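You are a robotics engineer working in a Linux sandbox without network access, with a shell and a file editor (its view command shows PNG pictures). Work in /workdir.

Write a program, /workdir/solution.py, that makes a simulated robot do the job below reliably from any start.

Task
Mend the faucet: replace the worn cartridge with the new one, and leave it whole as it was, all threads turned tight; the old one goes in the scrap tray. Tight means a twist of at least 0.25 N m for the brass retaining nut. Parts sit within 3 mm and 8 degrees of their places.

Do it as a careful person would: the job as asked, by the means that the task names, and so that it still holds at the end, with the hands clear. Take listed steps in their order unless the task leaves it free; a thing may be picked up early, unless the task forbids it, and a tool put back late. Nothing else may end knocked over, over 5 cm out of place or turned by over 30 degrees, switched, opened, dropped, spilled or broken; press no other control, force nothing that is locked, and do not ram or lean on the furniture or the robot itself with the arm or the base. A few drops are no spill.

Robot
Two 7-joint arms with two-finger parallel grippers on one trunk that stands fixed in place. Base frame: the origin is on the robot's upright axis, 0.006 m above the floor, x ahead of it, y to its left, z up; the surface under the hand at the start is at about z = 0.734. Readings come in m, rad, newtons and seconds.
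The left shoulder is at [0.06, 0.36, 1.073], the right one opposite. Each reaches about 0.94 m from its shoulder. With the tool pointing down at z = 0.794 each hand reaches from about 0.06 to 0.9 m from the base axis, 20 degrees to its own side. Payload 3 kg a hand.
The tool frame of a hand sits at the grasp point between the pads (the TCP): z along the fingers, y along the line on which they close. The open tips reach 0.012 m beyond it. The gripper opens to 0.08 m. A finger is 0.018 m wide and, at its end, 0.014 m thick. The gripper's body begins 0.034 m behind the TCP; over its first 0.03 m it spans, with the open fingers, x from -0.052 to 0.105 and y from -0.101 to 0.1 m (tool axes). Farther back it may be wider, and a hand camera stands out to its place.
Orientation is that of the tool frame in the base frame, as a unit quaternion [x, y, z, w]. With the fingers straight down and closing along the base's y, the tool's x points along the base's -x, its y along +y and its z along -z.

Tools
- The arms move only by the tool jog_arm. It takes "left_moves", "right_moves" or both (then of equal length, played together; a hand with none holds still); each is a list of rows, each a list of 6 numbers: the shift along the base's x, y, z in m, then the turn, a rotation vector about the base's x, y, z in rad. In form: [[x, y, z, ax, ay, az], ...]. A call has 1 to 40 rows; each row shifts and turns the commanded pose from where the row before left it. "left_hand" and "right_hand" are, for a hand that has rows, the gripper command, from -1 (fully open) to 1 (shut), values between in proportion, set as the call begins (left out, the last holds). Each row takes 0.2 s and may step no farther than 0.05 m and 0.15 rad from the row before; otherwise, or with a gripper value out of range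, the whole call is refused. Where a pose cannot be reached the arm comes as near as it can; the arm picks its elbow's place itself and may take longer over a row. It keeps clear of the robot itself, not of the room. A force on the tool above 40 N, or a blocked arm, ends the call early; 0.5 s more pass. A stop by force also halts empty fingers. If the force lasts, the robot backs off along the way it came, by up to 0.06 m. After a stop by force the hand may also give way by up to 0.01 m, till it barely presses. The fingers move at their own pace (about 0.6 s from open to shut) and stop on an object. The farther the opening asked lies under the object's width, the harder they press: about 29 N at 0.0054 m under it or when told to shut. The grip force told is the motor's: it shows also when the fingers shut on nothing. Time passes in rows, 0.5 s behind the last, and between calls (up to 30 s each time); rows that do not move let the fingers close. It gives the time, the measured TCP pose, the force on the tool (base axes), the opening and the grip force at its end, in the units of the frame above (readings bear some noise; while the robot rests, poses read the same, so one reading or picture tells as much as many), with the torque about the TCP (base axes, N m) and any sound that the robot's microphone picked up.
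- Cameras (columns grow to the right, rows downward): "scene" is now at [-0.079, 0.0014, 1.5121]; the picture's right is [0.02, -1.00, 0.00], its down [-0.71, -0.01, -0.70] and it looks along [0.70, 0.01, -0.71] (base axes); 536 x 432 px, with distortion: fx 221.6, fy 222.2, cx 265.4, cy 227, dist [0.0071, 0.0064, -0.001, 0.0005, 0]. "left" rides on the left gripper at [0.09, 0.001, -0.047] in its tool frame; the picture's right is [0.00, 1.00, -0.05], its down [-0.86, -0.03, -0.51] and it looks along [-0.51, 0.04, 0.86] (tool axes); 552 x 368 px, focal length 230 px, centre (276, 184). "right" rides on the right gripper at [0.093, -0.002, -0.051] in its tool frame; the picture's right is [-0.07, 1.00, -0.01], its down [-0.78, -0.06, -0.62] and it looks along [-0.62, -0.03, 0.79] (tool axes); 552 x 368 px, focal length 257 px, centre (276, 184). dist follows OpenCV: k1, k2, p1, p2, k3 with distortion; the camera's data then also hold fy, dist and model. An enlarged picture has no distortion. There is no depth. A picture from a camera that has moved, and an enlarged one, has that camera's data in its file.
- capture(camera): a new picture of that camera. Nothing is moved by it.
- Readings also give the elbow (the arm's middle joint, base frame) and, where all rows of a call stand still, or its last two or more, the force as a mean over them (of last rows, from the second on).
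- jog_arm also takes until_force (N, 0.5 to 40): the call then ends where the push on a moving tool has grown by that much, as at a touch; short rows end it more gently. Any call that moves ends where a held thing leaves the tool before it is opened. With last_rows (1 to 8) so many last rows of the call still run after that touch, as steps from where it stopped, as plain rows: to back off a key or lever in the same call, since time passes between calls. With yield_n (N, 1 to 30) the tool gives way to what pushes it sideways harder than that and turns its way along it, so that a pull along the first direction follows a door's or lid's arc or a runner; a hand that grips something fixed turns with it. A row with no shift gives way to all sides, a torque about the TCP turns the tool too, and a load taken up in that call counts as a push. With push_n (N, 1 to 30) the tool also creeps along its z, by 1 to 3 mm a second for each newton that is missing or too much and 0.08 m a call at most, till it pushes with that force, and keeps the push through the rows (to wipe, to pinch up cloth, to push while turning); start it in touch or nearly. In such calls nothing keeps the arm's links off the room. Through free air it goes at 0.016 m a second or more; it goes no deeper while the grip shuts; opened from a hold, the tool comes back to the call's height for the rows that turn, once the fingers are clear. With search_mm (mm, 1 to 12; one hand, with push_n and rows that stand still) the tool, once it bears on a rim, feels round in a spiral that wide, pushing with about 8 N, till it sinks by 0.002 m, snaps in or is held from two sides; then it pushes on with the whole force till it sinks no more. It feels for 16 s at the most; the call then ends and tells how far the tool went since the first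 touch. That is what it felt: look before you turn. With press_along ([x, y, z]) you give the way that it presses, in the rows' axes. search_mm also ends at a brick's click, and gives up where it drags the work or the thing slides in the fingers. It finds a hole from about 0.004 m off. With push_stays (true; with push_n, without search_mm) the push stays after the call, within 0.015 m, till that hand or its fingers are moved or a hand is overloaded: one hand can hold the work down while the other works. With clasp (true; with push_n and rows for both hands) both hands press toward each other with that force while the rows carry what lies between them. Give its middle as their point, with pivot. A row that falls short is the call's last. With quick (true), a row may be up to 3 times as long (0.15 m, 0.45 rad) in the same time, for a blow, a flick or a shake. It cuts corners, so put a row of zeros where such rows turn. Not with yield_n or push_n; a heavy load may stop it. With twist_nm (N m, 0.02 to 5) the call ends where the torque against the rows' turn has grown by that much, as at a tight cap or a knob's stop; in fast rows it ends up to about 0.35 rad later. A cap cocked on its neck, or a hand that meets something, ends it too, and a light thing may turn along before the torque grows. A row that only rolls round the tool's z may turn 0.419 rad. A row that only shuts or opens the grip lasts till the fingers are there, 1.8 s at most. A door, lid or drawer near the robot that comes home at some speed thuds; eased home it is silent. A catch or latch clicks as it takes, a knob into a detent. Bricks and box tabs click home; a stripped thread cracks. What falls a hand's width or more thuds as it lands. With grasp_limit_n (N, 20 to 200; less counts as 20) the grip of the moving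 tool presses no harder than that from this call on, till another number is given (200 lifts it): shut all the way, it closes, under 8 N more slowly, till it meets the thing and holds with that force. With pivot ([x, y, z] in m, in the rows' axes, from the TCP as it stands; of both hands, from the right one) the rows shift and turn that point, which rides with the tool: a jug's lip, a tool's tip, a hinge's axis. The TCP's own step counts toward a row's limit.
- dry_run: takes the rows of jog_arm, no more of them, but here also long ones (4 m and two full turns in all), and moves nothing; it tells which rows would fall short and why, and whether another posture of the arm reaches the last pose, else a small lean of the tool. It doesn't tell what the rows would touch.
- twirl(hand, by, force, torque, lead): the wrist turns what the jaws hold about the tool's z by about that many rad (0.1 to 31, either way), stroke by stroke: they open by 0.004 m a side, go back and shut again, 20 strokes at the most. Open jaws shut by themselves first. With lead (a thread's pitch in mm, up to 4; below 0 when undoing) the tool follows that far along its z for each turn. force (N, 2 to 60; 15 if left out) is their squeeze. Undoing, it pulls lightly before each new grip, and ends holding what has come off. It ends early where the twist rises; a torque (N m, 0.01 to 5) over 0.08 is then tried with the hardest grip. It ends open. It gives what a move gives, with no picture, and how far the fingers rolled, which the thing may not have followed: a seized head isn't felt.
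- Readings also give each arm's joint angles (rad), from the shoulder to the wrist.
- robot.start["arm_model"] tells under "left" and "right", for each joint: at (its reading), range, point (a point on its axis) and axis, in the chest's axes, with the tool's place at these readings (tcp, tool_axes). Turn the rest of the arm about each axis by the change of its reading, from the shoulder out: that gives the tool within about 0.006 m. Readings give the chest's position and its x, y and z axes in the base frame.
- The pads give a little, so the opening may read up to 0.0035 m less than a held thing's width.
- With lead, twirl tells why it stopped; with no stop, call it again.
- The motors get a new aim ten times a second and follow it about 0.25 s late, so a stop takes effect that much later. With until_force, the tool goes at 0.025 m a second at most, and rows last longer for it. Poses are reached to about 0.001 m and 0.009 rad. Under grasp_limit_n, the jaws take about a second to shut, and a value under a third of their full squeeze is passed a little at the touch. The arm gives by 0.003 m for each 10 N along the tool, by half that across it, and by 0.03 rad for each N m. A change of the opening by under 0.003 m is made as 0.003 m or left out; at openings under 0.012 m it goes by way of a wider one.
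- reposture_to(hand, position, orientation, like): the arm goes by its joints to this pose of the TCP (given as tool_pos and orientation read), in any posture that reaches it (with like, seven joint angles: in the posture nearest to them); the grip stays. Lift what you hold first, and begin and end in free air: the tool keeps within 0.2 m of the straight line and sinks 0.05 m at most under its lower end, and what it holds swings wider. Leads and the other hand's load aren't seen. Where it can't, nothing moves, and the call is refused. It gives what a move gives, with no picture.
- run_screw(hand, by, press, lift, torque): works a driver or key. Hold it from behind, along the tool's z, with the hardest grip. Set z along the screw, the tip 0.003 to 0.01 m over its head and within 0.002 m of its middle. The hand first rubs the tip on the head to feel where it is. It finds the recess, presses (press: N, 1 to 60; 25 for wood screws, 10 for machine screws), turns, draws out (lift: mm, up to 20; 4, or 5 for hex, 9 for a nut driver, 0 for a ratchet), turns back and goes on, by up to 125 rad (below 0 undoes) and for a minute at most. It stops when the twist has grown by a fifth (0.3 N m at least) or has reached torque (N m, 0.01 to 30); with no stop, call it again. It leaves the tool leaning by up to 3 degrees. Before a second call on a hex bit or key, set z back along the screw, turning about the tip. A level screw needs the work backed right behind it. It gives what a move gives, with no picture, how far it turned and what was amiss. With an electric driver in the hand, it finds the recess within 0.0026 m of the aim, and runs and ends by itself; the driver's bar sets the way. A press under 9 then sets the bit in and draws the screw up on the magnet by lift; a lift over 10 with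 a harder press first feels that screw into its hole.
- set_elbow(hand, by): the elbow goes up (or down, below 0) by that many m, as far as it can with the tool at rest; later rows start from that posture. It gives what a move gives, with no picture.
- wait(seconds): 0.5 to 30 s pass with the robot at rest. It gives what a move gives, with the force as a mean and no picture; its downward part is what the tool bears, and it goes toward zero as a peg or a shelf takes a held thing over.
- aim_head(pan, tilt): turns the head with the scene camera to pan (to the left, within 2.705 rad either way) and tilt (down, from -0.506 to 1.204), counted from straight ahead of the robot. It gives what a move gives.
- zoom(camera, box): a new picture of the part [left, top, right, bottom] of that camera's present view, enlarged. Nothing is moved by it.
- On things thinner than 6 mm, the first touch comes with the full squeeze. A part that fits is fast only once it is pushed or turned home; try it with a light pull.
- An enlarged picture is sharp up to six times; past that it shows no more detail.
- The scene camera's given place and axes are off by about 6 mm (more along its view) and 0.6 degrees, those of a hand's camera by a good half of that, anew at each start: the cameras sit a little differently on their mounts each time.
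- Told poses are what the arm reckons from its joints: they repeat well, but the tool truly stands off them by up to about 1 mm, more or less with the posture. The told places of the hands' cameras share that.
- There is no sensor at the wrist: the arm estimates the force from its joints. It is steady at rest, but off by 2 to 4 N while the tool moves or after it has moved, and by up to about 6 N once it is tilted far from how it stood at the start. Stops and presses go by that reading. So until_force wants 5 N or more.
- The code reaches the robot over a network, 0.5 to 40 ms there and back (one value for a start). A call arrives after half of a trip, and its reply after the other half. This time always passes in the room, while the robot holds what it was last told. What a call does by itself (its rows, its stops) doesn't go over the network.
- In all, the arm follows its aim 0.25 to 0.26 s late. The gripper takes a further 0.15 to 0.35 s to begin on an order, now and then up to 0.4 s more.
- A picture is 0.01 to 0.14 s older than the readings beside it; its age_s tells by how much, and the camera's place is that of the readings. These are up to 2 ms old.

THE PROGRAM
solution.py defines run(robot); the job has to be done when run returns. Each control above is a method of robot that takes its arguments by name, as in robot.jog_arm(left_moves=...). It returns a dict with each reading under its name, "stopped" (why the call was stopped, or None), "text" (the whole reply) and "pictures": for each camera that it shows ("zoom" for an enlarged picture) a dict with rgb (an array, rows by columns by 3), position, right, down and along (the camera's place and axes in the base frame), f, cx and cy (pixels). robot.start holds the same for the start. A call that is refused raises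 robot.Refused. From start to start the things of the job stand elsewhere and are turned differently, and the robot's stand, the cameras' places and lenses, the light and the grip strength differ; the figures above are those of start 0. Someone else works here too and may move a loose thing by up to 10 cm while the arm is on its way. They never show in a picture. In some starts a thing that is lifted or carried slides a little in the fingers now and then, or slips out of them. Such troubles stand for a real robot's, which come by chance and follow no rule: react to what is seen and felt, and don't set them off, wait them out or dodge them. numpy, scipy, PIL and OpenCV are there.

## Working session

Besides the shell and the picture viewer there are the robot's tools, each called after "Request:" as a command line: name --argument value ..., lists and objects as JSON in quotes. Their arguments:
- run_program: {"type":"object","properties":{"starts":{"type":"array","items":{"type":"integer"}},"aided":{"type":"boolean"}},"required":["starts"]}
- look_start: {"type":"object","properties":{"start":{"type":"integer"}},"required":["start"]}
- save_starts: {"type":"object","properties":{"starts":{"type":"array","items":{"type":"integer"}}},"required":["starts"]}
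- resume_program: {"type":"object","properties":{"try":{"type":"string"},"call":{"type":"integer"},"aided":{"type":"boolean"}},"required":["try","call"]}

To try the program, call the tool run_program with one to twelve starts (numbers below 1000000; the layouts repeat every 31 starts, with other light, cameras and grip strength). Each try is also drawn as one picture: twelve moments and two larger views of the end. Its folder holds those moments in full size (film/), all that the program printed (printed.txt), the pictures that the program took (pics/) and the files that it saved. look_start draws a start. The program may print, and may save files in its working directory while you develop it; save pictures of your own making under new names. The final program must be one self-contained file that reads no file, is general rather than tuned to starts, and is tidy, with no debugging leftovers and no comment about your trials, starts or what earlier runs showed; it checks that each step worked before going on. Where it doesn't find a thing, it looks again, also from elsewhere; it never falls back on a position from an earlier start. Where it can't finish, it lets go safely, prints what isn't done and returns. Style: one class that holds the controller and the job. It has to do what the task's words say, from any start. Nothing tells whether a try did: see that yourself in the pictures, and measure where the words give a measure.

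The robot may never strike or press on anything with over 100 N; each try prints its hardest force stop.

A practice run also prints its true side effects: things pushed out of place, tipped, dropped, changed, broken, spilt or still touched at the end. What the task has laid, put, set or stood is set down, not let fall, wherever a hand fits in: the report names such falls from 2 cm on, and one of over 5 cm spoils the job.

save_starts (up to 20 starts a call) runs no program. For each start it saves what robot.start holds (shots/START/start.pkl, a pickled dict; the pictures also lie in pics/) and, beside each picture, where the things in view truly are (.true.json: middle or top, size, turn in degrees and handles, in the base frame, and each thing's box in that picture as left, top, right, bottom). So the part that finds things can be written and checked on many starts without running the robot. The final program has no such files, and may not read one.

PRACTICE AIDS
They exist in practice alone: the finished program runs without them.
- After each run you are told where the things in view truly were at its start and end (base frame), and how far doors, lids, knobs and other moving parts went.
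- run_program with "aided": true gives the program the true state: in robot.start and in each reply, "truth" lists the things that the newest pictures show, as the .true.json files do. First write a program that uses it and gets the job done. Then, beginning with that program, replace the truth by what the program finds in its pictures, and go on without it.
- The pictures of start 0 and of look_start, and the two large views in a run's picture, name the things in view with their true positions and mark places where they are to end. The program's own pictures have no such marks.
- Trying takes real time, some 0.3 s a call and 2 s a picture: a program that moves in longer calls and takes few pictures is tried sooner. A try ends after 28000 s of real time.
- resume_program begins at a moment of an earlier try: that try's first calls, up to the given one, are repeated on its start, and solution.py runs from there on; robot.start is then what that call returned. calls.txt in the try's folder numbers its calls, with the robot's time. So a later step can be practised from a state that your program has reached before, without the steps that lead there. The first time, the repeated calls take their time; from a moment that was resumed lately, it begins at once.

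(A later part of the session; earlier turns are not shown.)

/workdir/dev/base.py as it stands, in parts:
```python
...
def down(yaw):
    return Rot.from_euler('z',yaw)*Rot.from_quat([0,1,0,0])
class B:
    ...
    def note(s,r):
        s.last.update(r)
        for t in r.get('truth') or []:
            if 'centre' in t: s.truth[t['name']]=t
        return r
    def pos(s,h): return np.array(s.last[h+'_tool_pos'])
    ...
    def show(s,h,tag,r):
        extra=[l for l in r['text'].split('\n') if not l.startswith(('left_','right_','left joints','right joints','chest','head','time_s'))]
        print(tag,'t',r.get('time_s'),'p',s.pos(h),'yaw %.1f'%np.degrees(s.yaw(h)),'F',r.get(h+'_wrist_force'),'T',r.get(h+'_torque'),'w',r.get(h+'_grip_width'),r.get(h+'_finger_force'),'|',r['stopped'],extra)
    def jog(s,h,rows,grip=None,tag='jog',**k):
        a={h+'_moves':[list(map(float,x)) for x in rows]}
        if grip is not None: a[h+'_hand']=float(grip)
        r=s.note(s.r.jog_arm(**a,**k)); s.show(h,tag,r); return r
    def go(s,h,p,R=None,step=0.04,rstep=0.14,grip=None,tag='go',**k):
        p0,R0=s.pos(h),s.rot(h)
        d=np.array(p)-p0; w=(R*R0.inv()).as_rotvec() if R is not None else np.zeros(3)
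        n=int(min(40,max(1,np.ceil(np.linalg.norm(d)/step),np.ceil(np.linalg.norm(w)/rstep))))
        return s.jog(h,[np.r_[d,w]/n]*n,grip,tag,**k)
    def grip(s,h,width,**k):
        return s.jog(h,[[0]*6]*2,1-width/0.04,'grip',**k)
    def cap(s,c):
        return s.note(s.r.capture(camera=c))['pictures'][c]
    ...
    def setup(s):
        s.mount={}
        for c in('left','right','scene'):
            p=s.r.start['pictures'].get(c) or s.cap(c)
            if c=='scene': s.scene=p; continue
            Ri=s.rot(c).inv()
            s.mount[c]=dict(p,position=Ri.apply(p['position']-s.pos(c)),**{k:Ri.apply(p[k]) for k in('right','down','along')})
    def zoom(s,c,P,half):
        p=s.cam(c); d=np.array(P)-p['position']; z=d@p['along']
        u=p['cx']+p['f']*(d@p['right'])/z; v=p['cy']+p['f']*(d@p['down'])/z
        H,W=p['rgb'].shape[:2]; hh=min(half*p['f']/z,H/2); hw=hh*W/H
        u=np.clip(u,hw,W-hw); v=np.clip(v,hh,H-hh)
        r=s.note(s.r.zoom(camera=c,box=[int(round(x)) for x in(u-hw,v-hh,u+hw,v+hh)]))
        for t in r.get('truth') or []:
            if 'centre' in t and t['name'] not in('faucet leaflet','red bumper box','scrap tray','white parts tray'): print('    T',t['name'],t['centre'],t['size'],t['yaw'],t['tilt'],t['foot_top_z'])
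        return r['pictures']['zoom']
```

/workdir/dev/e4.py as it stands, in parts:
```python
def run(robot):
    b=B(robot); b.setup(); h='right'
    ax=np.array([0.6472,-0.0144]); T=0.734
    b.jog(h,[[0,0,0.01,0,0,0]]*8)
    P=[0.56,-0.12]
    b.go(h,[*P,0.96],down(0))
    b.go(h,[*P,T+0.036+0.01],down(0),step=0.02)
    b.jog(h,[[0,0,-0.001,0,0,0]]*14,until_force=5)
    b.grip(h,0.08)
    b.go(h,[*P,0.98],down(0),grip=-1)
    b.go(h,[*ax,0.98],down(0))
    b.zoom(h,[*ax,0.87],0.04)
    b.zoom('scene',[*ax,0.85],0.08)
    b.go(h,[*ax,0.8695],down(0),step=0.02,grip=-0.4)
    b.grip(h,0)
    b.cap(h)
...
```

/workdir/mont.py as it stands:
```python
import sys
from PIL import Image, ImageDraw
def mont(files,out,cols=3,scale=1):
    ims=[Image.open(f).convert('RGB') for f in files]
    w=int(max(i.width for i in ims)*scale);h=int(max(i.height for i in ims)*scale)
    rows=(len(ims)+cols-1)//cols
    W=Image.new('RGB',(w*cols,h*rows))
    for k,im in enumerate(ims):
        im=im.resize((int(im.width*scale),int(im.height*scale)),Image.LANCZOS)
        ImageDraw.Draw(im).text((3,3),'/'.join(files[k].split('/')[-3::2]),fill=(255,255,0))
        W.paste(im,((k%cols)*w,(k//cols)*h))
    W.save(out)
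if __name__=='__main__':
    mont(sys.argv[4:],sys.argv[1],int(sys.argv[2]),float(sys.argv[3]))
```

```bash
cd /workdir; grep -v '    T' runs/006_start0/printed.txt | head -6 | cut -c1-500
```

```text
jog t 135.3 p [ 0.6471 -0.0152  0.9593] yaw -109.6 F [0.9, -0.6, -1.0] T [0.02, 0.01, 0.11] w 0.0493 29.2 | None []
go t 136.8 p [ 0.627  -0.0399  0.9599] yaw -83.7 F [-0.2, -0.7, -1.1] T [0.06, -0.12, 0.0] w 0.0493 29.3 | None ['right hand out of reach, approached as far as the arm can: row 4 (row 4: joint 7 at its end (1 is at the shoulder); short by 0.007 m and 0.087 rad)']
go t 137.5 p [ 0.6269 -0.0398  0.9597] yaw -83.8 F [-0.2, -0.1, -0.8] T [-0.07, -0.1, 0.04] w 0.0493 29.4 | None ['right hand out of reach, approached as far as the arm can: row 1 (row 1: joint 7 at its end (1 is at the shoulder); short by 0.019 m and 0.14 rad)']
jog t 140.8 p [ 0.6267 -0.0398  0.9453] yaw -83.8 F [0.5, -0.5, -0.8] T [0.13, -0.06, 0.05] w 0.0493 29.4 | None []
grip t 142.2 p [ 0.6268 -0.0399  0.9451] yaw -83.8 F [0.3, -0.8, 0.1] T [0.15, -0.07, 0.05] w 0.0801 0.0 | None ['heard: thud']
go t 142.9 p [ 0.6268 -0.0399  0.9451] yaw -83.8 F [0.5, -0.8, -0.1] T [0.16, -0.04, 0.05] w 0.0801 0.0 | None ['right hand out of reach, approached as far as the arm can: row 1 (row 1: joint 7 at its end (1 is at the shoulder); short by 0.01 m and 0.14 rad)']
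```

```bash
cd /workdir; python3 - <<'EOF'
s=open('dev/base.py').read()
s=s.replace("""        n=int(min(40""","""        if R is not None and abs(w[2])>0.95*np.linalg.norm(w):
            sg=1 if h=='left' else -1
            sh=np.array([0.06,0.36*sg]); az=lambda p:np.arctan2(p[1]-sh[1],p[0]-sh[0])
            q=s.last[h+'_joint angles'][6]+sg*(w[2]-az(p)+az(p0))
            if q>2.3: w[2]-=sg*2*np.pi
            if q<-3.9: w[2]+=sg*2*np.pi
        n=int(min(40""")
s=s.replace("""        return s.jog(h,[np.r_[d,w]/n]*n,grip,tag,**k)""","""        r=s.jog(h,[np.r_[d,w]/n]*n,grip,tag,**k)
        assert np.linalg.norm(s.pos(h)-p)<0.01
        return r""")
s=s.replace("""            if 'centre' in t and t['name'] not in('faucet leaflet','red bumper box','scrap tray','white parts tray'): print(""","""            if 'centre' in t and s.__dict__.setdefault('shown',{}).get(t['name'])!=t: s.shown[t['name']]=t; print(""")
open('dev/base.py','w').write(s)
s=open('dev/e4.py').read()
s=s.replace("""    b.go(h,[*P,0.96],down(0))
    b.go(h,[*P,T+0.036""","""    b.go(h,[*P,0.96],down(0))
    b.go(h,[*P,0.96],down(0))
    b.go(h,[*P,T+0.036""")
open('dev/e4.py','w').write(s)
EOF
cat dev/base.py dev/e4.py > solution.py
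```

```text
(no output)
```

Request:
resume_program --try "005_start0" --call 67 --aided true

```text
start 0: the program crashed; ended at 165 s after 25 calls; force stops 0; side effects: fc old is still touched; picture: runs/007_start0/film.png
truly, at the start (base frame, m): kitchen faucet middle [0.631, 0.008, 0.794], turned -92.0 degrees; new cartridge middle [0.692, -0.226, 0.777], turned -162.0 degrees; dome cover middle [0.647, -0.014, 0.854], turned -92.0 degrees; faucet lever middle [0.629, 0.017, 0.895], turned -92.0 degrees; scrap tray top [0.623, 0.239, 0.738], turned -80.0 degrees; scrap tray middle [0.623, 0.239, 0.752], turned -80.0 degrees; red bumper box middle [0.512, -0.374, 0.746], turned -72.0 degrees
truly, at the end (base frame, m): kitchen faucet middle [0.631, 0.008, 0.794], turned -92.0 degrees; brass retaining nut middle [0.559, -0.121, 0.761], turned -86.0 degrees; dome cover middle [0.48, -0.049, 0.755], turned -93.0 degrees; worn cartridge middle [0.624, 0.207, 0.952], turned -57.0 degrees; scrap tray top [0.623, 0.239, 0.738], turned -80.0 degrees; scrap tray middle [0.623, 0.239, 0.752], turned -80.0 degrees; faucet leaflet middle [0.945, -0.008, 0.867], turned -93.0 degrees
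 -0.122, 0.761] [0.05, 0.05, 0.034] -86.0 30 [0.729, 0.793]
    T dome cover [0.48, -0.049, 0.755] [0.056, 0.056, 0.042] -93.0 0 [0.734, 0.776]
    T faucet lever [0.481, -0.168, 0.743] [0.095, 0.075, 0.027] -93.0 13 [0.716, 0.77]
    T worn cartridge [0.647, -0.014, 0.861] [0.037, 0.037, 0.077] -92.0 0 [0.823, 0.9]
    T white parts tray [0.686, -0.218, 0.743] [0.116, 0.1, 0.018] -87.0 0 [0.734, 0.752]
    T faucet leaflet [0.945, -0.008, 0.867] [0.42, 0.193, 0.265] -93.0 0 [0.734, 0.999]
    T scrap tray [0.623, 0.239, 0.752] [0.146, 0.103, 0.035] -80.0 0 [0.734, 0.769]
go t 152.9 p [ 0.6477 -0.0145  0.8689] yaw -0.2 F [0.2, 0.7, -0.9] T [-0.2, -0.03, 0.08] w 0.0556 0.1 | None []
grip t 154.2 p [ 0.6479 -0.0146  0.8694] yaw -0.2 F [0.6, 0.1, -1.2] T [-0.15, -0.01, 0.01] w 0.0357 29.2 | None []
pull t 155.5 p [ 0.6479 -0.0146  0.8694] yaw -0.2 F [1.1, 0.5, -6.8] T [-0.1, -0.05, 0.01] w 0.0357 29.1 | None []
pull t 156.9 p [ 0.6478 -0.0147  0.8708] yaw -0.2 F [0.3, -1.5, -7.5] T [0.14, 0.0, 0.0] w 0.0357 29.2 | None []
pull t 158.2 p [ 0.6481 -0.0146  0.8729] yaw -0.2 F [0.2, -1.3, -9.1] T [0.1, -0.03, -0.04] w 0.0357 29.2 | None []
pull t 159.5 p [ 0.6481 -0.0148  0.8749] yaw -0.2 F [-0.1, -1.1, -7.8] T [0.08, 0.01, 0.01] w 0.0357 28.6 | None []
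pull t 160.8 p [ 0.6482 -0.0148  0.8771] yaw -0.2 F [-0.5, -0.7, -7.4] T [0.15, -0.09, 0.07] w 0.0357 29.0 | None []
jog t 162.9 p [ 0.6474 -0.0143  0.9591] yaw -0.2 F [0.7, 0.3, -1.7] T [-0.04, -0.05, 0.05] w 0.0357 28.6 | None []
    T brass retaining nut [0.559, -0.121, 0.761] [0.05, 0.05, 0.034] -86.0 29 [0.729, 0.793]
    T worn cartridge [0.647, -0.014, 0.951] [0.037, 0.037, 0.077] -93.0 0 [0.912, 0.99]
    T red bumper box [0.512, -0.374, 0.746] [0.066, 0.043, 0.024] -72.0 0 [0.734, 0.758]
go t 165.2 p [0.6246 0.207  0.9596] yaw 35.4 F [0.4, -0.8, -2.8] T [0.03, -0.02, 0.06] w 0.0357 28.6 | None ['right hand out of reach, approached as far as the arm can: row 7 (row 7: the arm is stretched; short by 0.032 m and 0.087 rad)']
Traceback (most recent call last):
  File "solution.py", line 87, in run
    b.go(h,[*P,0.96],down(0.7))
    ~~~~^^^^^^^^^^^^^^^^^^^^^^^
  File "solution.py", line 38, in go
    assert np.linalg.norm(s.pos(h)-p)<0.01
           ^^^^^^^^^^^^^^^^^^^^^^^^^^^^^^^
AssertionError
```

```bash
cd /workdir; cat > dev/e4.py <<'EOF'
def run(robot):
    b=B(robot); b.setup(); h='right'
    ax=np.array([0.6472,-0.0144]); T=0.734
    b.jog(h,[[0,0,0.01,0,0,0]]*8)
    P=[0.48,0.08]
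    b.go(h,[*P,0.96],down(0))
    b.go(h,[*P,T+0.036+0.006],down(0),step=0.02)
    b.jog(h,[[0,0,-0.001,0,0,0]]*14,until_force=5)
    b.grip(h,0.08)
    b.go(h,[*P,0.98],down(0),grip=-1)
    b.go(h,[*ax,0.98],down(0))
    b.zoom(h,[*ax,0.87],0.04)
    b.zoom('scene',[*ax,0.85],0.06)
    b.go(h,[*ax,0.8695],down(0),step=0.02,grip=-0.4)
    b.grip(h,0)
    b.jog(h,[[0,0,0.005,0,0,0]]*18)
    b.cap(h)
    P=[0.52,0.20]
    b.go(h,[*P,0.96],down(0.7))
    b.go(h,[*P,T+0.046+0.006],down(0.7),step=0.02)
    b.jog(h,[[0,0,-0.001,0,0,0]]*14,until_force=5)
    b.grip(h,0.055)
    b.go(h,[*P,0.96],down(0.7))
    b.go(h,[ax[0]+0.085,ax[1],0.92],down(0))
    b.zoom(h,[*ax,0.84],0.04)
    b.go(h,[ax[0],ax[1],0.92],down(0))
    b.zoom(h,[*ax,0.84],0.04)
    P=[0.692,-0.226]
    b.go(h,[*P,0.96],down(0))
    b.go(h,[*P,0.89],down(0))
    b.zoom(h,[*P,0.79],0.04)
    b.go(h,[*P,0.738+0.046],down(0),step=0.02)
    b.grip(h,0)
    b.go(h,[*P,0.96],down(0))
    b.cap(h)
    b.go(h,[0.6,-0.1,1.1],Rot.from_euler('x',1.5)*down(0))
    b.zoom('scene',[0.6,-0.09,1.1],0.05)
    b.go('left',[0.6,0.08,1.15],Rot.from_euler('x',-0.8)*down(-1.5))
    b.zoom('left',[0.6,-0.06,1.1],0.04)
    b.go('left',[0.45,0.40,1.1],down(0))
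    b.go(h,[*ax,0.96],down(0))
EOF
cat dev/base.py dev/e4.py > solution.py
```

```text
(no output)
```

Request:
resume_program --try "005_start0" --call 67 --aided true

```text
start 0: the program crashed; ended at 165 s after 18 calls; force stops 1, the hardest at 40 N; side effects: fc old is still touched; picture: runs/008_start0/film.png
truly, at the start (base frame, m): kitchen faucet middle [0.631, 0.008, 0.794], turned -92.0 degrees; new cartridge middle [0.692, -0.226, 0.777], turned -162.0 degrees; dome cover middle [0.647, -0.014, 0.854], turned -92.0 degrees; faucet lever middle [0.629, 0.017, 0.895], turned -92.0 degrees; scrap tray top [0.623, 0.239, 0.738], turned -80.0 degrees; scrap tray middle [0.623, 0.239, 0.752], turned -80.0 degrees; red bumper box middle [0.512, -0.374, 0.746], turned -72.0 degrees
truly, at the end (base frame, m): kitchen faucet middle [0.631, 0.008, 0.794], turned -92.0 degrees; brass retaining nut middle [0.481, 0.065, 0.751], turned -100.0 degrees; dome cover middle [0.48, -0.049, 0.755], turned -93.0 degrees; faucet lever middle [0.481, -0.168, 0.743], turned -93.0 degrees; worn cartridge middle [0.519, 0.2, 0.788], turned -52.0 degrees; scrap tray top [0.623, 0.239, 0.738], turned -80.0 degrees; scrap tray middle [0.623, 0.239, 0.752], turned -80.0 degrees
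.5, 0.8, -3.1] T [-0.14, -0.16, 0.07] w 0.0801 0.1 | None []
go t 152.6 p [ 0.6465 -0.0138  0.9792] yaw 0.1 F [0.9, 0.0, -0.8] T [0.04, 0.05, -0.01] w 0.0801 0.1 | None []
    T kitchen faucet [0.631, 0.008, 0.794] [0.251, 0.181, 0.119] -92.0 0 [0.734, 0.853]
    T new cartridge [0.692, -0.226, 0.777] [0.037, 0.037, 0.077] -162.0 0 [0.738, 0.815]
    T brass retaining nut [0.481, 0.065, 0.751] [0.05, 0.05, 0.034] -100.0 0 [0.734, 0.768]
    T dome cover [0.48, -0.049, 0.755] [0.056, 0.056, 0.042] -93.0 0 [0.734, 0.776]
    T faucet lever [0.481, -0.168, 0.743] [0.095, 0.075, 0.027] -93.0 13 [0.716, 0.77]
    T worn cartridge [0.647, -0.014, 0.861] [0.037, 0.037, 0.077] -92.0 0 [0.823, 0.9]
    T white parts tray [0.686, -0.218, 0.743] [0.116, 0.1, 0.018] -87.0 0 [0.734, 0.752]
    T faucet leaflet [0.945, -0.008, 0.867] [0.42, 0.193, 0.265] -93.0 0 [0.734, 0.999]
    T scrap tray [0.623, 0.239, 0.752] [0.146, 0.103, 0.035] -80.0 0 [0.734, 0.769]
    T red bumper box [0.512, -0.374, 0.746] [0.066, 0.043, 0.024] -72.0 0 [0.734, 0.758]
go t 155.1 p [ 0.6478 -0.0145  0.8699] yaw 0.1 F [0.6, 0.4, -1.5] T [-0.15, -0.04, 0.01] w 0.056 0.0 | None []
grip t 156.9 p [ 0.6483 -0.0147  0.87  ] yaw 0.1 F [1.8, -0.6, -1.5] T [-0.05, 0.11, -0.01] w 0.0357 29.0 | None []
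jog t 161.0 p [ 0.6482 -0.0141  0.9597] yaw 0.1 F [-1.0, 0.0, -1.1] T [-0.01, -0.03, 0.0] w 0.0357 28.5 | None []
go t 162.9 p [0.5196 0.1992 0.9593] yaw 40.1 F [1.2, -1.5, -2.4] T [0.09, 0.05, 0.04] w 0.0357 29.2 | None []
go t 165.4 p [0.5196 0.2007 0.7962] yaw 40.1 F [-0.2, 0.9, -1.8] T [-0.13, -0.09, 0.08] w 0.0357 28.7 | stopped in row 9 (right hand): the force on the tool passed its limit at 40 N (the readings are from after the stop); the commanded pose is now the measured one ['stops so far: 1, the hardest at 40 N', 'stopped in row 9 (right hand): the force on the tool passed its limit at 40 N (the readings are from after the stop); the commanded pose is now the measured one']
Traceback (most recent call last):
  File "solution.py", line 83, in run
    b.go(h,[*P,T+0.046+0.006],down(0.7),step=0.02)
    ~~~~^^^^^^^^^^^^^^^^^^^^^^^^^^^^^^^^^^^^^^^^^^
  File "solution.py", line 38, in go
    assert np.linalg.norm(s.pos(h)-p)<0.01
           ^^^^^^^^^^^^^^^^^^^^^^^^^^^^^^^
AssertionError
```

```bash
cd /workdir; grep -v '    T' runs/008_start0/printed.txt | head -6 | cut -c1-400; cat runs/008_start0/calls.txt | tail -19; python3 mont.py pics/m.png 3 1 $(ls runs/008_start0/pics/*.png | tail -3) runs/008_start0/film/1[01]*
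```

```text
jog t 135.3 p [ 0.6471 -0.0146  0.9592] yaw -109.6 F [1.3, -0.8, -1.8] T [0.04, 0.08, 0.08] w 0.0493 29.3 | None []
go t 142.2 p [0.4808 0.0813 0.9597] yaw 0.3 F [0.8, -0.2, -0.4] T [-0.02, 0.08, 0.05] w 0.049 28.1 | None []
go t 144.8 p [0.4802 0.0805 0.7754] yaw -0.0 F [0.8, -0.1, -1.4] T [0.01, -0.05, 0.09] w 0.0486 27.3 | None []
jog t 147.2 p [0.4805 0.0808 0.7701] yaw -0.1 F [1.0, 1.0, -1.8] T [-0.04, 0.01, 0.09] w 0.0486 26.4 | stopped in row 10 (right hand): the force on the tool changed by as much as was asked; the commanded pose now lies on the row's line, as far along as the tool got ["stopped in row 10 (right hand): the force on the tool changed by as much as was asked; the commanded pose now lies on the row's line
grip t 148.6 p [0.4805 0.0807 0.7701] yaw -0.1 F [0.9, 0.9, -1.8] T [-0.05, 0.02, 0.14] w 0.0801 0.0 | None []
go t 150.3 p [0.4792 0.0796 0.9804] yaw -0.1 F [-0.5, 0.8, -3.1] T [-0.14, -0.16, 0.07] w 0.0801 0.1 | None []
67 133.1 s zoom
68 133.2 s capture
69 133.2 s capture
70 133.2 s capture
71 135.3 s jog_arm
72 142.2 s jog_arm
73 144.8 s jog_arm
74 147.2 s jog_arm
75 148.6 s jog_arm
76 150.3 s jog_arm
77 152.6 s jog_arm
78 152.6 s zoom
79 152.6 s zoom
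80 155.1 s jog_arm
81 156.9 s jog_arm
82 161.0 s jog_arm
83 161.0 s capture
84 162.9 s jog_arm
85 165.4 s jog_arm
```

View /workdir/pics/m.png

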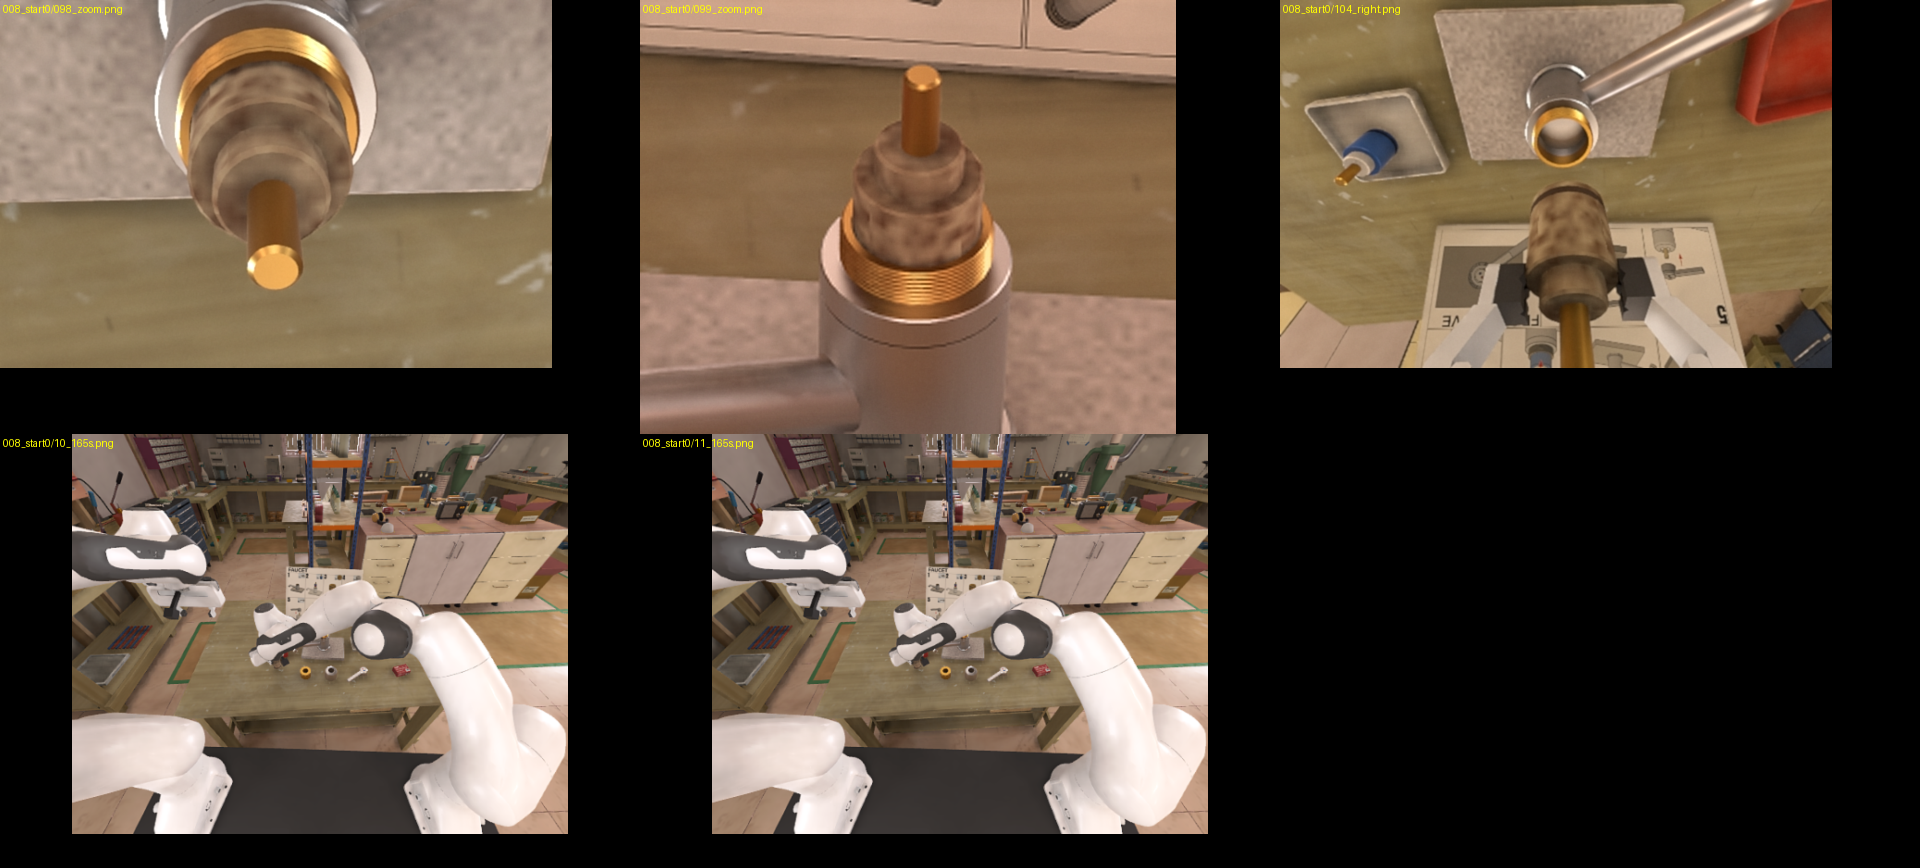

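```bash
cd /workdir; grep -v '    T' runs/007_start0/printed.txt | head -8 | cut -c1-200; python3 mont.py pics/m.png 3 1 $(ls runs/007_start0/pics/*.png | tail -2) runs/007_start0/film/1[0]*
```

```text
jog t 135.3 p [ 0.6478 -0.0151  0.9595] yaw -109.6 F [1.1, -0.9, -1.3] T [0.03, 0.06, 0.07] w 0.0493 29.3 | None []
go t 142.2 p [ 0.5613 -0.12    0.9592] yaw 0.6 F [0.7, 0.5, -0.6] T [-0.1, 0.07, 0.06] w 0.0493 28.9 | None []
go t 142.9 p [ 0.5594 -0.12    0.9602] yaw -0.3 F [1.6, -1.6, -1.3] T [0.1, 0.02, -0.01] w 0.0493 29.4 | None []
go t 145.5 p [ 0.5611 -0.1213  0.7862] yaw 0.3 F [-4.2, -4.0, 13.0] T [0.03, 0.01, 0.16] w 0.0493 28.5 | None []
jog t 147.0 p [ 0.5611 -0.1211  0.7839] yaw 0.3 F [-0.8, 0.8, -0.8] T [-0.12, -0.16, 0.07] w 0.0497 29.1 | stopped in row 5 (right hand): the force on the tool changed by as much as was asked; the com
grip t 148.3 p [ 0.5603 -0.1202  0.7839] yaw 0.2 F [0.4, 0.6, -0.2] T [-0.11, -0.05, -0.01] w 0.0798 0.1 | None []
go t 149.8 p [ 0.5592 -0.121   0.9803] yaw 0.0 F [0.3, 1.1, -0.8] T [-0.22, 0.02, 0.07] w 0.0798 0.1 | None []
go t 151.1 p [ 0.6477 -0.0138  0.9799] yaw -0.2 F [1.0, -1.3, -1.3] T [0.14, 0.03, -0.04] w 0.0798 0.0 | None []
```

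View /workdir/pics/m.png

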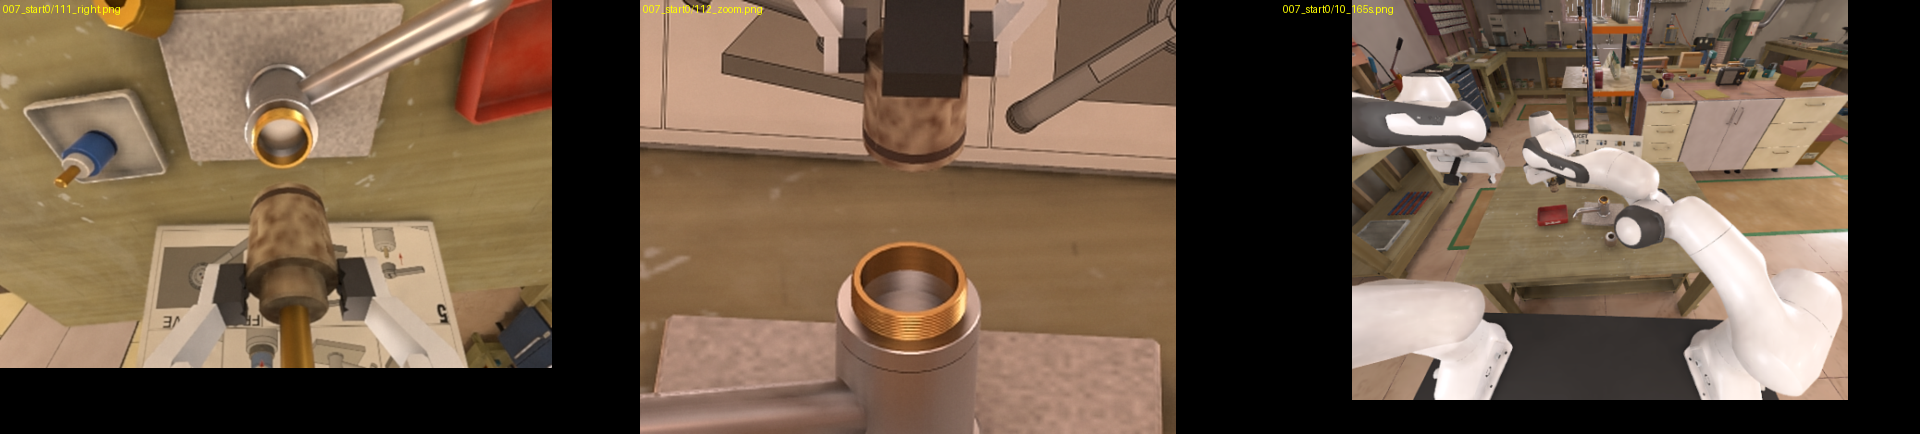

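```bash
cd /workdir; cat > dev/e5.py <<'EOF'
def run(robot):
    b=B(robot); b.setup(); h='right'
    ax=np.array([0.6472,-0.0144]); T=0.734
    P=[0.42,0.24]
    b.go(h,[*P,0.96],down(0.7))
    b.go(h,[*P,T+0.046+0.006],down(0.7),step=0.02)
    b.jog(h,[[0,0,-0.001,0,0,0]]*14,until_force=5)
    b.grip(h,0.055)
    b.go(h,[*P,0.96],down(0.7))
    b.go(h,[ax[0]+0.085,ax[1],0.92],down(0))
    b.zoom(h,[*ax,0.84],0.04)
    P=[0.692,-0.226]
    b.go(h,[*P,0.96],down(0))
    b.go(h,[*P,0.89],down(0))
    b.zoom(h,[*P,0.79],0.04)
    P=b.truth['new cartridge']['centre'][:2]
    b.go(h,[*P,0.738+0.046],down(0),step=0.02)
    b.grip(h,0)
    b.go(h,[*P,0.96],down(0))
    b.cap(h)
    b.go(h,[0.6,-0.1,1.1],Rot.from_euler('x',1.5)*down(0))
    b.zoom('scene',[0.6,-0.09,1.1],0.05)
    b.go('left',[0.6,0.08,1.15],Rot.from_euler('x',-0.8)*down(-1.5))
    b.zoom('left',[0.6,-0.06,1.1],0.04)
    b.go('left',[0.45,0.40,1.1],down(0))
    b.go(h,[*ax,1.0],down(0))
    b.go(h,[*ax,0.853+0.046+0.004],down(0),step=0.02)
    for i in range(18):
        r=b.jog(h,[[0,0,-0.001,0,0,0]]*2+[[0]*6]*2,tag='ins')
        if r[h+'_wrist_force'][2]>22: break
    b.zoom('scene',[*ax,0.85],0.06)
EOF
cat dev/base.py dev/e5.py > solution.py
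```

```text
(no output)
```

Request:
resume_program --try "008_start0" --call 84 --aided true

```text
start 0: the program ran to its end; ended at 217 s after 43 calls; force stops 0; side effects: fc new is still touched; picture: runs/009_start0/film.png
truly, at the start (base frame, m): kitchen faucet middle [0.631, 0.008, 0.794], turned -92.0 degrees; new cartridge middle [0.692, -0.226, 0.777], turned -162.0 degrees; dome cover middle [0.647, -0.014, 0.854], turned -92.0 degrees; faucet lever middle [0.629, 0.017, 0.895], turned -92.0 degrees; scrap tray top [0.623, 0.239, 0.738], turned -80.0 degrees; scrap tray middle [0.623, 0.239, 0.752], turned -80.0 degrees; red bumper box middle [0.512, -0.374, 0.746], turned -72.0 degrees
truly, at the end (base frame, m): kitchen faucet middle [0.631, 0.008, 0.794], turned -92.0 degrees; new cartridge middle [0.647, -0.014, 0.869], turned -162.0 degrees; brass retaining nut middle [0.48, 0.08, 0.751], turned -93.0 degrees; dome cover middle [0.48, -0.049, 0.755], turned -93.0 degrees; faucet lever middle [0.481, -0.168, 0.743], turned -93.0 degrees; worn cartridge middle [0.419, 0.24, 0.773], turned -53.0 degrees; scrap tray top [0.623, 0.239, 0.738], turned -80.0 degrees; white parts tray middle [0.686, -0.217, 0.743], turned -87.0 degrees; scrap tray middle [0.623, 0.239, 0.752], turned -80.0 degrees; faucet leaflet middle [0.945, -0.008, 0.867], turned -93.0 degrees; red bumper box middle [0.512, -0.374, 0.746], turned -72.0 degrees
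0.0801 0.2 | None []
go t 189.4 p [0.4513 0.3986 1.0999] yaw -0.0 F [-1.0, 0.2, 1.0] T [-0.08, -0.25, 0.14] w 0.0801 0.1 | None []
go t 192.1 p [ 0.6482 -0.015   0.9998] yaw -0.2 F [1.5, -0.1, -2.2] T [0.08, 0.09, 0.06] w 0.0357 29.2 | None []
go t 193.7 p [ 0.6467 -0.0143  0.9027] yaw 0.3 F [0.5, -0.1, -1.2] T [-0.17, -0.09, 0.08] w 0.0357 28.6 | None []
ins t 195.0 p [ 0.6466 -0.0146  0.9007] yaw 0.3 F [0.3, 0.2, -1.3] T [-0.12, -0.06, 0.06] w 0.0357 28.6 | None []
ins t 196.3 p [ 0.6466 -0.0144  0.8991] yaw 0.3 F [-0.4, -0.1, -1.6] T [0.0, -0.13, 0.06] w 0.0357 29.3 | None []
ins t 197.6 p [ 0.6467 -0.0146  0.8965] yaw 0.3 F [0.0, -1.8, -1.4] T [0.19, -0.07, -0.03] w 0.0357 29.1 | None []
ins t 198.9 p [ 0.6468 -0.0142  0.895 ] yaw 0.3 F [1.5, -0.6, -1.2] T [0.06, 0.08, -0.09] w 0.0357 28.5 | None []
ins t 200.2 p [ 0.6468 -0.0141  0.8929] yaw 0.3 F [1.3, 0.2, -1.1] T [-0.01, 0.13, 0.12] w 0.0357 29.0 | None []
ins t 201.6 p [ 0.6469 -0.0142  0.8907] yaw 0.3 F [1.4, -0.8, -1.6] T [0.09, 0.08, 0.09] w 0.0357 28.6 | None []
ins t 202.9 p [ 0.6476 -0.0144  0.8888] yaw 0.3 F [3.2, -0.9, -2.4] T [0.05, 0.06, 0.09] w 0.0357 29.1 | None []
ins t 204.2 p [ 0.6475 -0.0144  0.8888] yaw 0.3 F [3.7, -1.1, 0.7] T [0.03, 0.08, 0.11] w 0.0357 29.0 | None []
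ins t 205.5 p [ 0.6475 -0.0144  0.8888] yaw 0.3 F [2.3, -1.9, 4.3] T [0.01, 0.08, 0.12] w 0.0357 28.8 | None []
ins t 206.8 p [ 0.6474 -0.0143  0.8887] yaw 0.3 F [1.1, -2.7, 7.8] T [-0.06, 0.11, 0.1] w 0.0357 28.8 | None []
ins t 208.1 p [ 0.6476 -0.014   0.8869] yaw 0.3 F [2.1, -1.9, 9.1] T [-0.04, 0.11, 0.0] w 0.0357 28.6 | None []
ins t 209.4 p [ 0.648  -0.0139  0.8853] yaw 0.3 F [0.2, -2.3, 9.9] T [-0.06, 0.02, -0.07] w 0.0357 29.2 | None []
ins t 210.8 p [ 0.648  -0.0137  0.8835] yaw 0.3 F [-0.2, -2.6, 10.1] T [-0.09, -0.09, -0.02] w 0.0357 29.4 | None []
ins t 212.1 p [ 0.648  -0.0137  0.8834] yaw 0.3 F [-1.2, -3.5, 13.0] T [-0.11, -0.02, -0.01] w 0.0357 29.0 | None []
ins t 213.4 p [ 0.648  -0.014   0.8826] yaw 0.3 F [-2.5, -4.6, 15.8] T [-0.1, -0.04, 0.01] w 0.0357 28.9 | None []
ins t 214.7 p [ 0.6482 -0.0138  0.8805] yaw 0.2 F [-2.9, -4.3, 16.5] T [-0.16, 0.0, 0.05] w 0.0357 28.7 | None []
ins t 216.0 p [ 0.6482 -0.0141  0.879 ] yaw 0.2 F [-3.3, -5.2, 16.2] T [-0.18, -0.04, 0.08] w 0.0357 29.1 | None []
ins t 217.3 p [ 0.6481 -0.0136  0.8766] yaw 0.2 F [-3.7, -5.0, 15.8] T [-0.18, -0.06, 0.06] w 0.0357 29.1 | None []
    T new cartridge [0.647, -0.014, 0.869] [0.037, 0.037, 0.077] -162.0 0 [0.831, 0.908]
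```

```bash
cd /workdir; tail -1 runs/009_start0/calls.txt; python3 mont.py pics/m.png 3 1 $(ls runs/009_start0/pics/*.png | tail -6)
cat > dev/e6.py <<'EOF'
def run(robot):
    b=B(robot); b.setup(); h='right'
    ax=np.array([0.6472,-0.0144]); T=0.734
    for i in range(18):
        r=b.jog(h,[[0,0,-0.001,0,0,0]]*2+[[0]*6]*2,tag='ins')
        if r[h+'_wrist_force'][2]>28: break
    b.zoom('scene',[*ax,0.85],0.06)
    b.grip(h,0.055)
    b.go(h,[*ax,0.96],down(0),grip=-0.8)
    P=b.truth['brass retaining nut']['centre'][:2]
    b.go(h,[*P,0.96],down(0))
    b.go(h,[*P,T+0.034],down(0),step=0.02)
    b.grip(h,0)
    b.go(h,[*P,0.96],down(0))
    b.go(h,[*ax,0.96],down(0))
    b.go(h,[*ax,0.869+0.035],down(0),step=0.005,until_force=6)
    for i in range(18):
        r=b.jog(h,[[0,0,-0.001,0,0,0]]*3+[[0]*6]*2,tag='nut')
        if r[h+'_wrist_force'][2]>5: break
    b.zoom('scene',[*ax,0.85],0.06)
    r=b.note(robot.twirl(hand=h,by=25,force=30,torque=0.6,lead=1.5)); b.show(h,'twirl',r)
    b.zoom('scene',[*ax,0.85],0.06)
EOF
cat dev/base.py dev/e6.py > solution.py
```

```text
127 217.3 s zoom
```

View /workdir/pics/m.png

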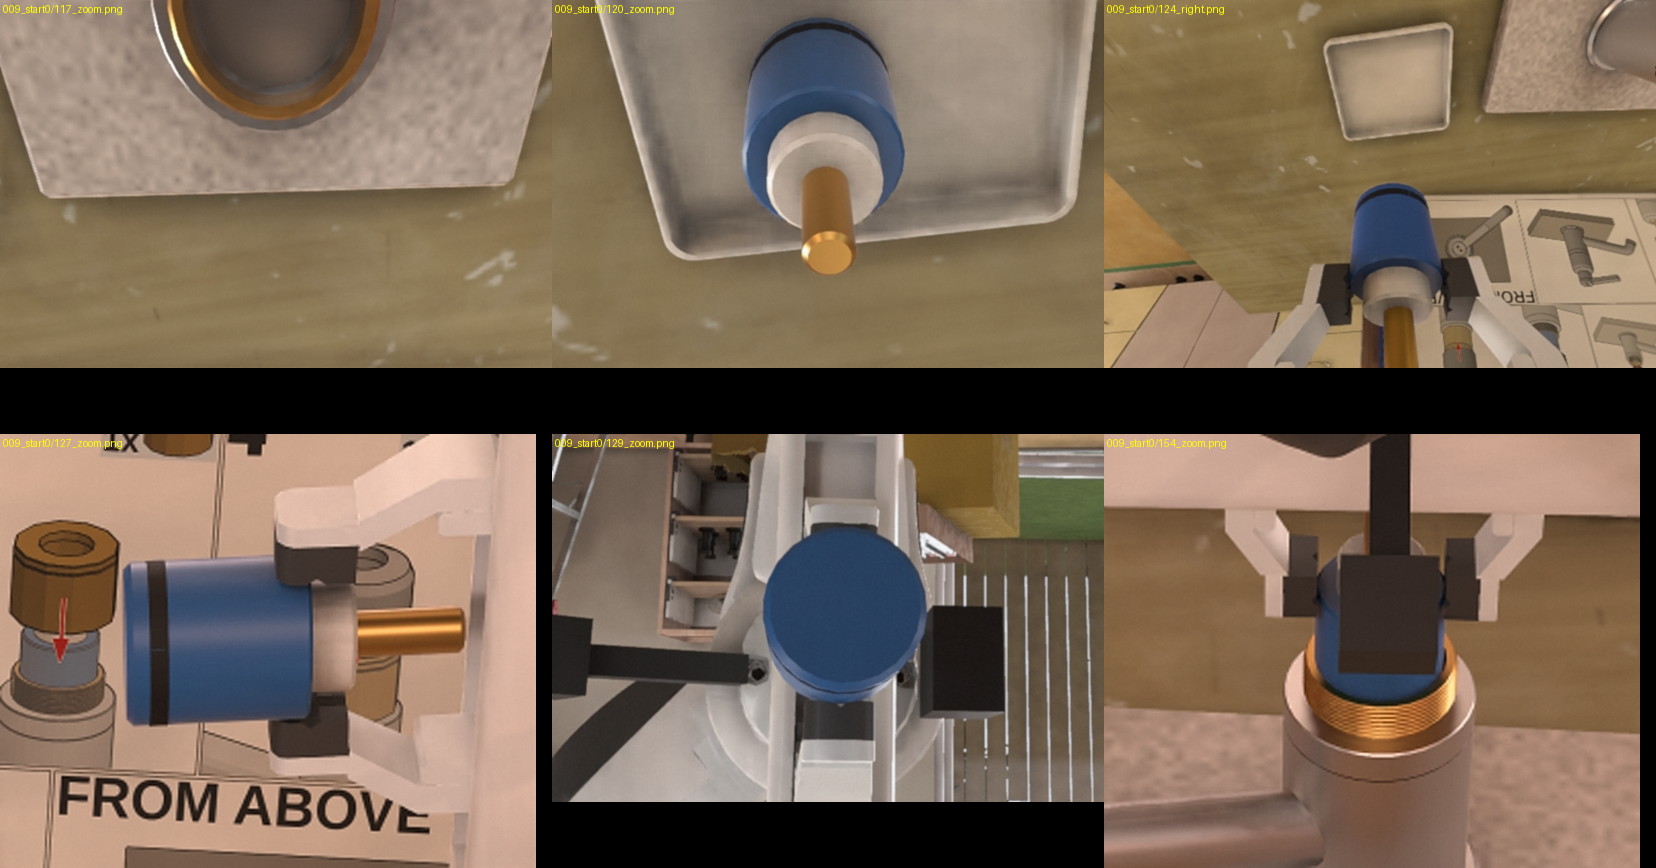

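Request:
resume_program --try "009_start0" --call 127 --aided true

```text
start 0: the program crashed; ended at 234 s after 14 calls; force stops 1, the hardest at 40 N; side effects: none; picture: runs/010_start0/film.png
truly, at the start (base frame, m): kitchen faucet middle [0.631, 0.008, 0.794], turned -92.0 degrees; new cartridge middle [0.692, -0.226, 0.777], turned -162.0 degrees; dome cover middle [0.647, -0.014, 0.854], turned -92.0 degrees; faucet lever middle [0.629, 0.017, 0.895], turned -92.0 degrees; scrap tray top [0.623, 0.239, 0.738], turned -80.0 degrees; scrap tray middle [0.623, 0.239, 0.752], turned -80.0 degrees; red bumper box middle [0.512, -0.374, 0.746], turned -72.0 degrees
truly, at the end (base frame, m): kitchen faucet middle [0.631, 0.008, 0.794], turned -92.0 degrees; new cartridge middle [0.648, -0.014, 0.862], turned -162.0 degrees; brass retaining nut middle [0.48, 0.08, 0.751], turned -93.0 degrees; dome cover middle [0.48, -0.049, 0.755], turned -93.0 degrees; faucet lever middle [0.481, -0.168, 0.743], turned -93.0 degrees; worn cartridge middle [0.397, 0.328, 0.753], turned 4.0 degrees; scrap tray top [0.623, 0.239, 0.738], turned -80.0 degrees; white parts tray middle [0.686, -0.218, 0.743], turned -87.0 degrees; faucet leaflet middle [0.945, -0.008, 0.867], turned -93.0 degrees; scrap tray middle [0.623, 0.239, 0.752], turned -80.0 degrees; red bumper box middle [0.512, -0.374, 0.746], turned -72.0 degrees
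 | None ['stops so far: 1, the hardest at 40 N']
ins t 225.4 p [ 0.648  -0.0145  0.8661] yaw 0.5 F [-4.7, -3.5, 16.6] T [-0.13, 0.12, 0.1] w 0.0357 29.0 | None ['stops so far: 1, the hardest at 40 N']
ins t 226.7 p [ 0.648  -0.0145  0.8661] yaw 0.5 F [-6.0, -4.1, 19.8] T [-0.19, 0.13, 0.05] w 0.0357 29.2 | None ['stops so far: 1, the hardest at 40 N']
ins t 228.0 p [ 0.648  -0.0144  0.8661] yaw 0.5 F [-7.3, -4.8, 23.5] T [-0.28, 0.17, 0.08] w 0.0357 29.0 | None ['stops so far: 1, the hardest at 40 N']
ins t 229.3 p [ 0.6479 -0.0144  0.866 ] yaw 0.5 F [-9.0, -5.8, 27.2] T [-0.36, 0.15, 0.09] w 0.0357 28.7 | None ['stops so far: 1, the hardest at 40 N']
ins t 230.6 p [ 0.6479 -0.0143  0.866 ] yaw 0.5 F [-10.2, -6.8, 31.0] T [-0.41, 0.16, 0.09] w 0.0357 28.9 | None ['stops so far: 1, the hardest at 40 N']
    T kitchen faucet [0.631, 0.008, 0.794] [0.251, 0.181, 0.119] -92.0 0 [0.734, 0.853]
    T new cartridge [0.648, -0.014, 0.862] [0.037, 0.037, 0.077] -162.0 0 [0.823, 0.9]
    T brass retaining nut [0.48, 0.08, 0.751] [0.05, 0.05, 0.034] -93.0 0 [0.734, 0.768]
    T dome cover [0.48, -0.049, 0.755] [0.056, 0.056, 0.042] -93.0 0 [0.734, 0.776]
    T faucet lever [0.481, -0.168, 0.743] [0.095, 0.075, 0.027] -93.0 13 [0.716, 0.77]
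    T worn cartridge [0.397, 0.328, 0.753] [0.037, 0.037, 0.077] 4.0 90 [0.734, 0.772]
    T white parts tray [0.686, -0.218, 0.743] [0.116, 0.1, 0.018] -87.0 0 [0.734, 0.752]
    T scrap tray [0.623, 0.239, 0.752] [0.146, 0.103, 0.035] -80.0 0 [0.734, 0.769]
    T faucet leaflet [0.945, -0.008, 0.867] [0.42, 0.193, 0.265] -93.0 0 [0.734, 0.999]
    T red bumper box [0.512, -0.374, 0.746] [0.066, 0.043, 0.024] -72.0 0 [0.734, 0.758]
grip t 232.6 p [ 0.648  -0.0144  0.866 ] yaw 0.5 F [-0.1, -0.1, -1.2] T [-0.01, 0.01, 0.07] w 0.0546 0.1 | None ['stops so far: 1, the hardest at 40 N']
go t 233.7 p [ 0.646  -0.014   0.9418] yaw 0.0 F [0.6, 0.1, -1.2] T [-0.12, -0.16, -0.03] w 0.0717 0.1 | None ['stops so far: 1, the hardest at 40 N']
Traceback (most recent call last):
  File "solution.py", line 72, in run
    b.go(h,[*ax,0.96],down(0),grip=-0.8)
    ~~~~^^^^^^^^^^^^^^^^^^^^^^^^^^^^^^^^
  File "solution.py", line 38, in go
    assert np.linalg.norm(s.pos(h)-p)<0.01
           ^^^^^^^^^^^^^^^^^^^^^^^^^^^^^^^
AssertionError
```

```bash
cd /workdir; paste <(sed -n 78,100p runs/009_start0/calls.txt) <(sed -n 78,100p runs/010_start0/calls.txt) | cut -c1-200; head -5 runs/010_start0/printed.txt | cut -c1-150; grep -n -v 'jog_arm$\|zoom$\|capture$' runs/010_start0/calls.txt | cut -c1-200
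```

```text
78 151.8 s zoom	78 151.8 s zoom
79 151.8 s zoom	79 151.8 s zoom
80 153.6 s jog_arm	80 153.6 s jog_arm
81 154.9 s jog_arm	81 154.9 s jog_arm
82 159.0 s jog_arm	82 159.0 s jog_arm
83 159.0 s capture	83 159.0 s capture
84 160.9 s jog_arm	84 160.9 s jog_arm
85 160.9 s capture	85 160.9 s capture
86 161.0 s capture	86 161.0 s capture
87 161.0 s capture	87 161.0 s capture
88 162.1 s jog_arm	88 162.3 s jog_arm
89 164.4 s jog_arm	89 164.6 s jog_arm
90 165.7 s jog_arm	90 167.9 s jog_arm
91 167.0 s jog_arm	91 169.4 s jog_arm
92 168.7 s jog_arm	92 171.0 s jog_arm
93 171.4 s jog_arm	93 174.5 s jog_arm
94 171.4 s zoom	94 174.5 s zoom
95 173.3 s jog_arm	95 176.4 s jog_arm
96 174.2 s jog_arm	96 178.1 s jog_arm
97 174.2 s zoom	97 178.1 s zoom
98 176.0 s jog_arm	98 180.0 s jog_arm
99 177.8 s jog_arm	99 181.8 s jog_arm
100 179.3 s jog_arm	100 183.3 s jog_arm
ins t 221.4 p [ 0.6479 -0.0146  0.8712] yaw 0.5 F [-4.3, -5.7, 14.7] T [-0.11, 0.26, 0.0] w 0.0357 28.8 | None ['stops so far: 1, the hardest at 40 N'
ins t 222.7 p [ 0.6479 -0.0144  0.8692] yaw 0.5 F [-4.9, -5.7, 15.9] T [-0.06, 0.12, 0.08] w 0.0357 29.0 | None ['stops so far: 1, the hardest at 40 N
ins t 224.1 p [ 0.6479 -0.0145  0.8673] yaw 0.5 F [-4.1, -4.5, 16.6] T [-0.25, 0.23, 0.1] w 0.0357 29.0 | None ['stops so far: 1, the hardest at 40 N'
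ins t 225.4 p [ 0.648  -0.0145  0.8661] yaw 0.5 F [-4.7, -3.5, 16.6] T [-0.13, 0.12, 0.1] w 0.0357 29.0 | None ['stops so far: 1, the hardest at 40 N'
ins t 226.7 p [ 0.648  -0.0145  0.8661] yaw 0.5 F [-6.0, -4.1, 19.8] T [-0.19, 0.13, 0.05] w 0.0357 29.2 | None ['stops so far: 1, the hardest at 40 N
65:65 133.1 s twirl
```

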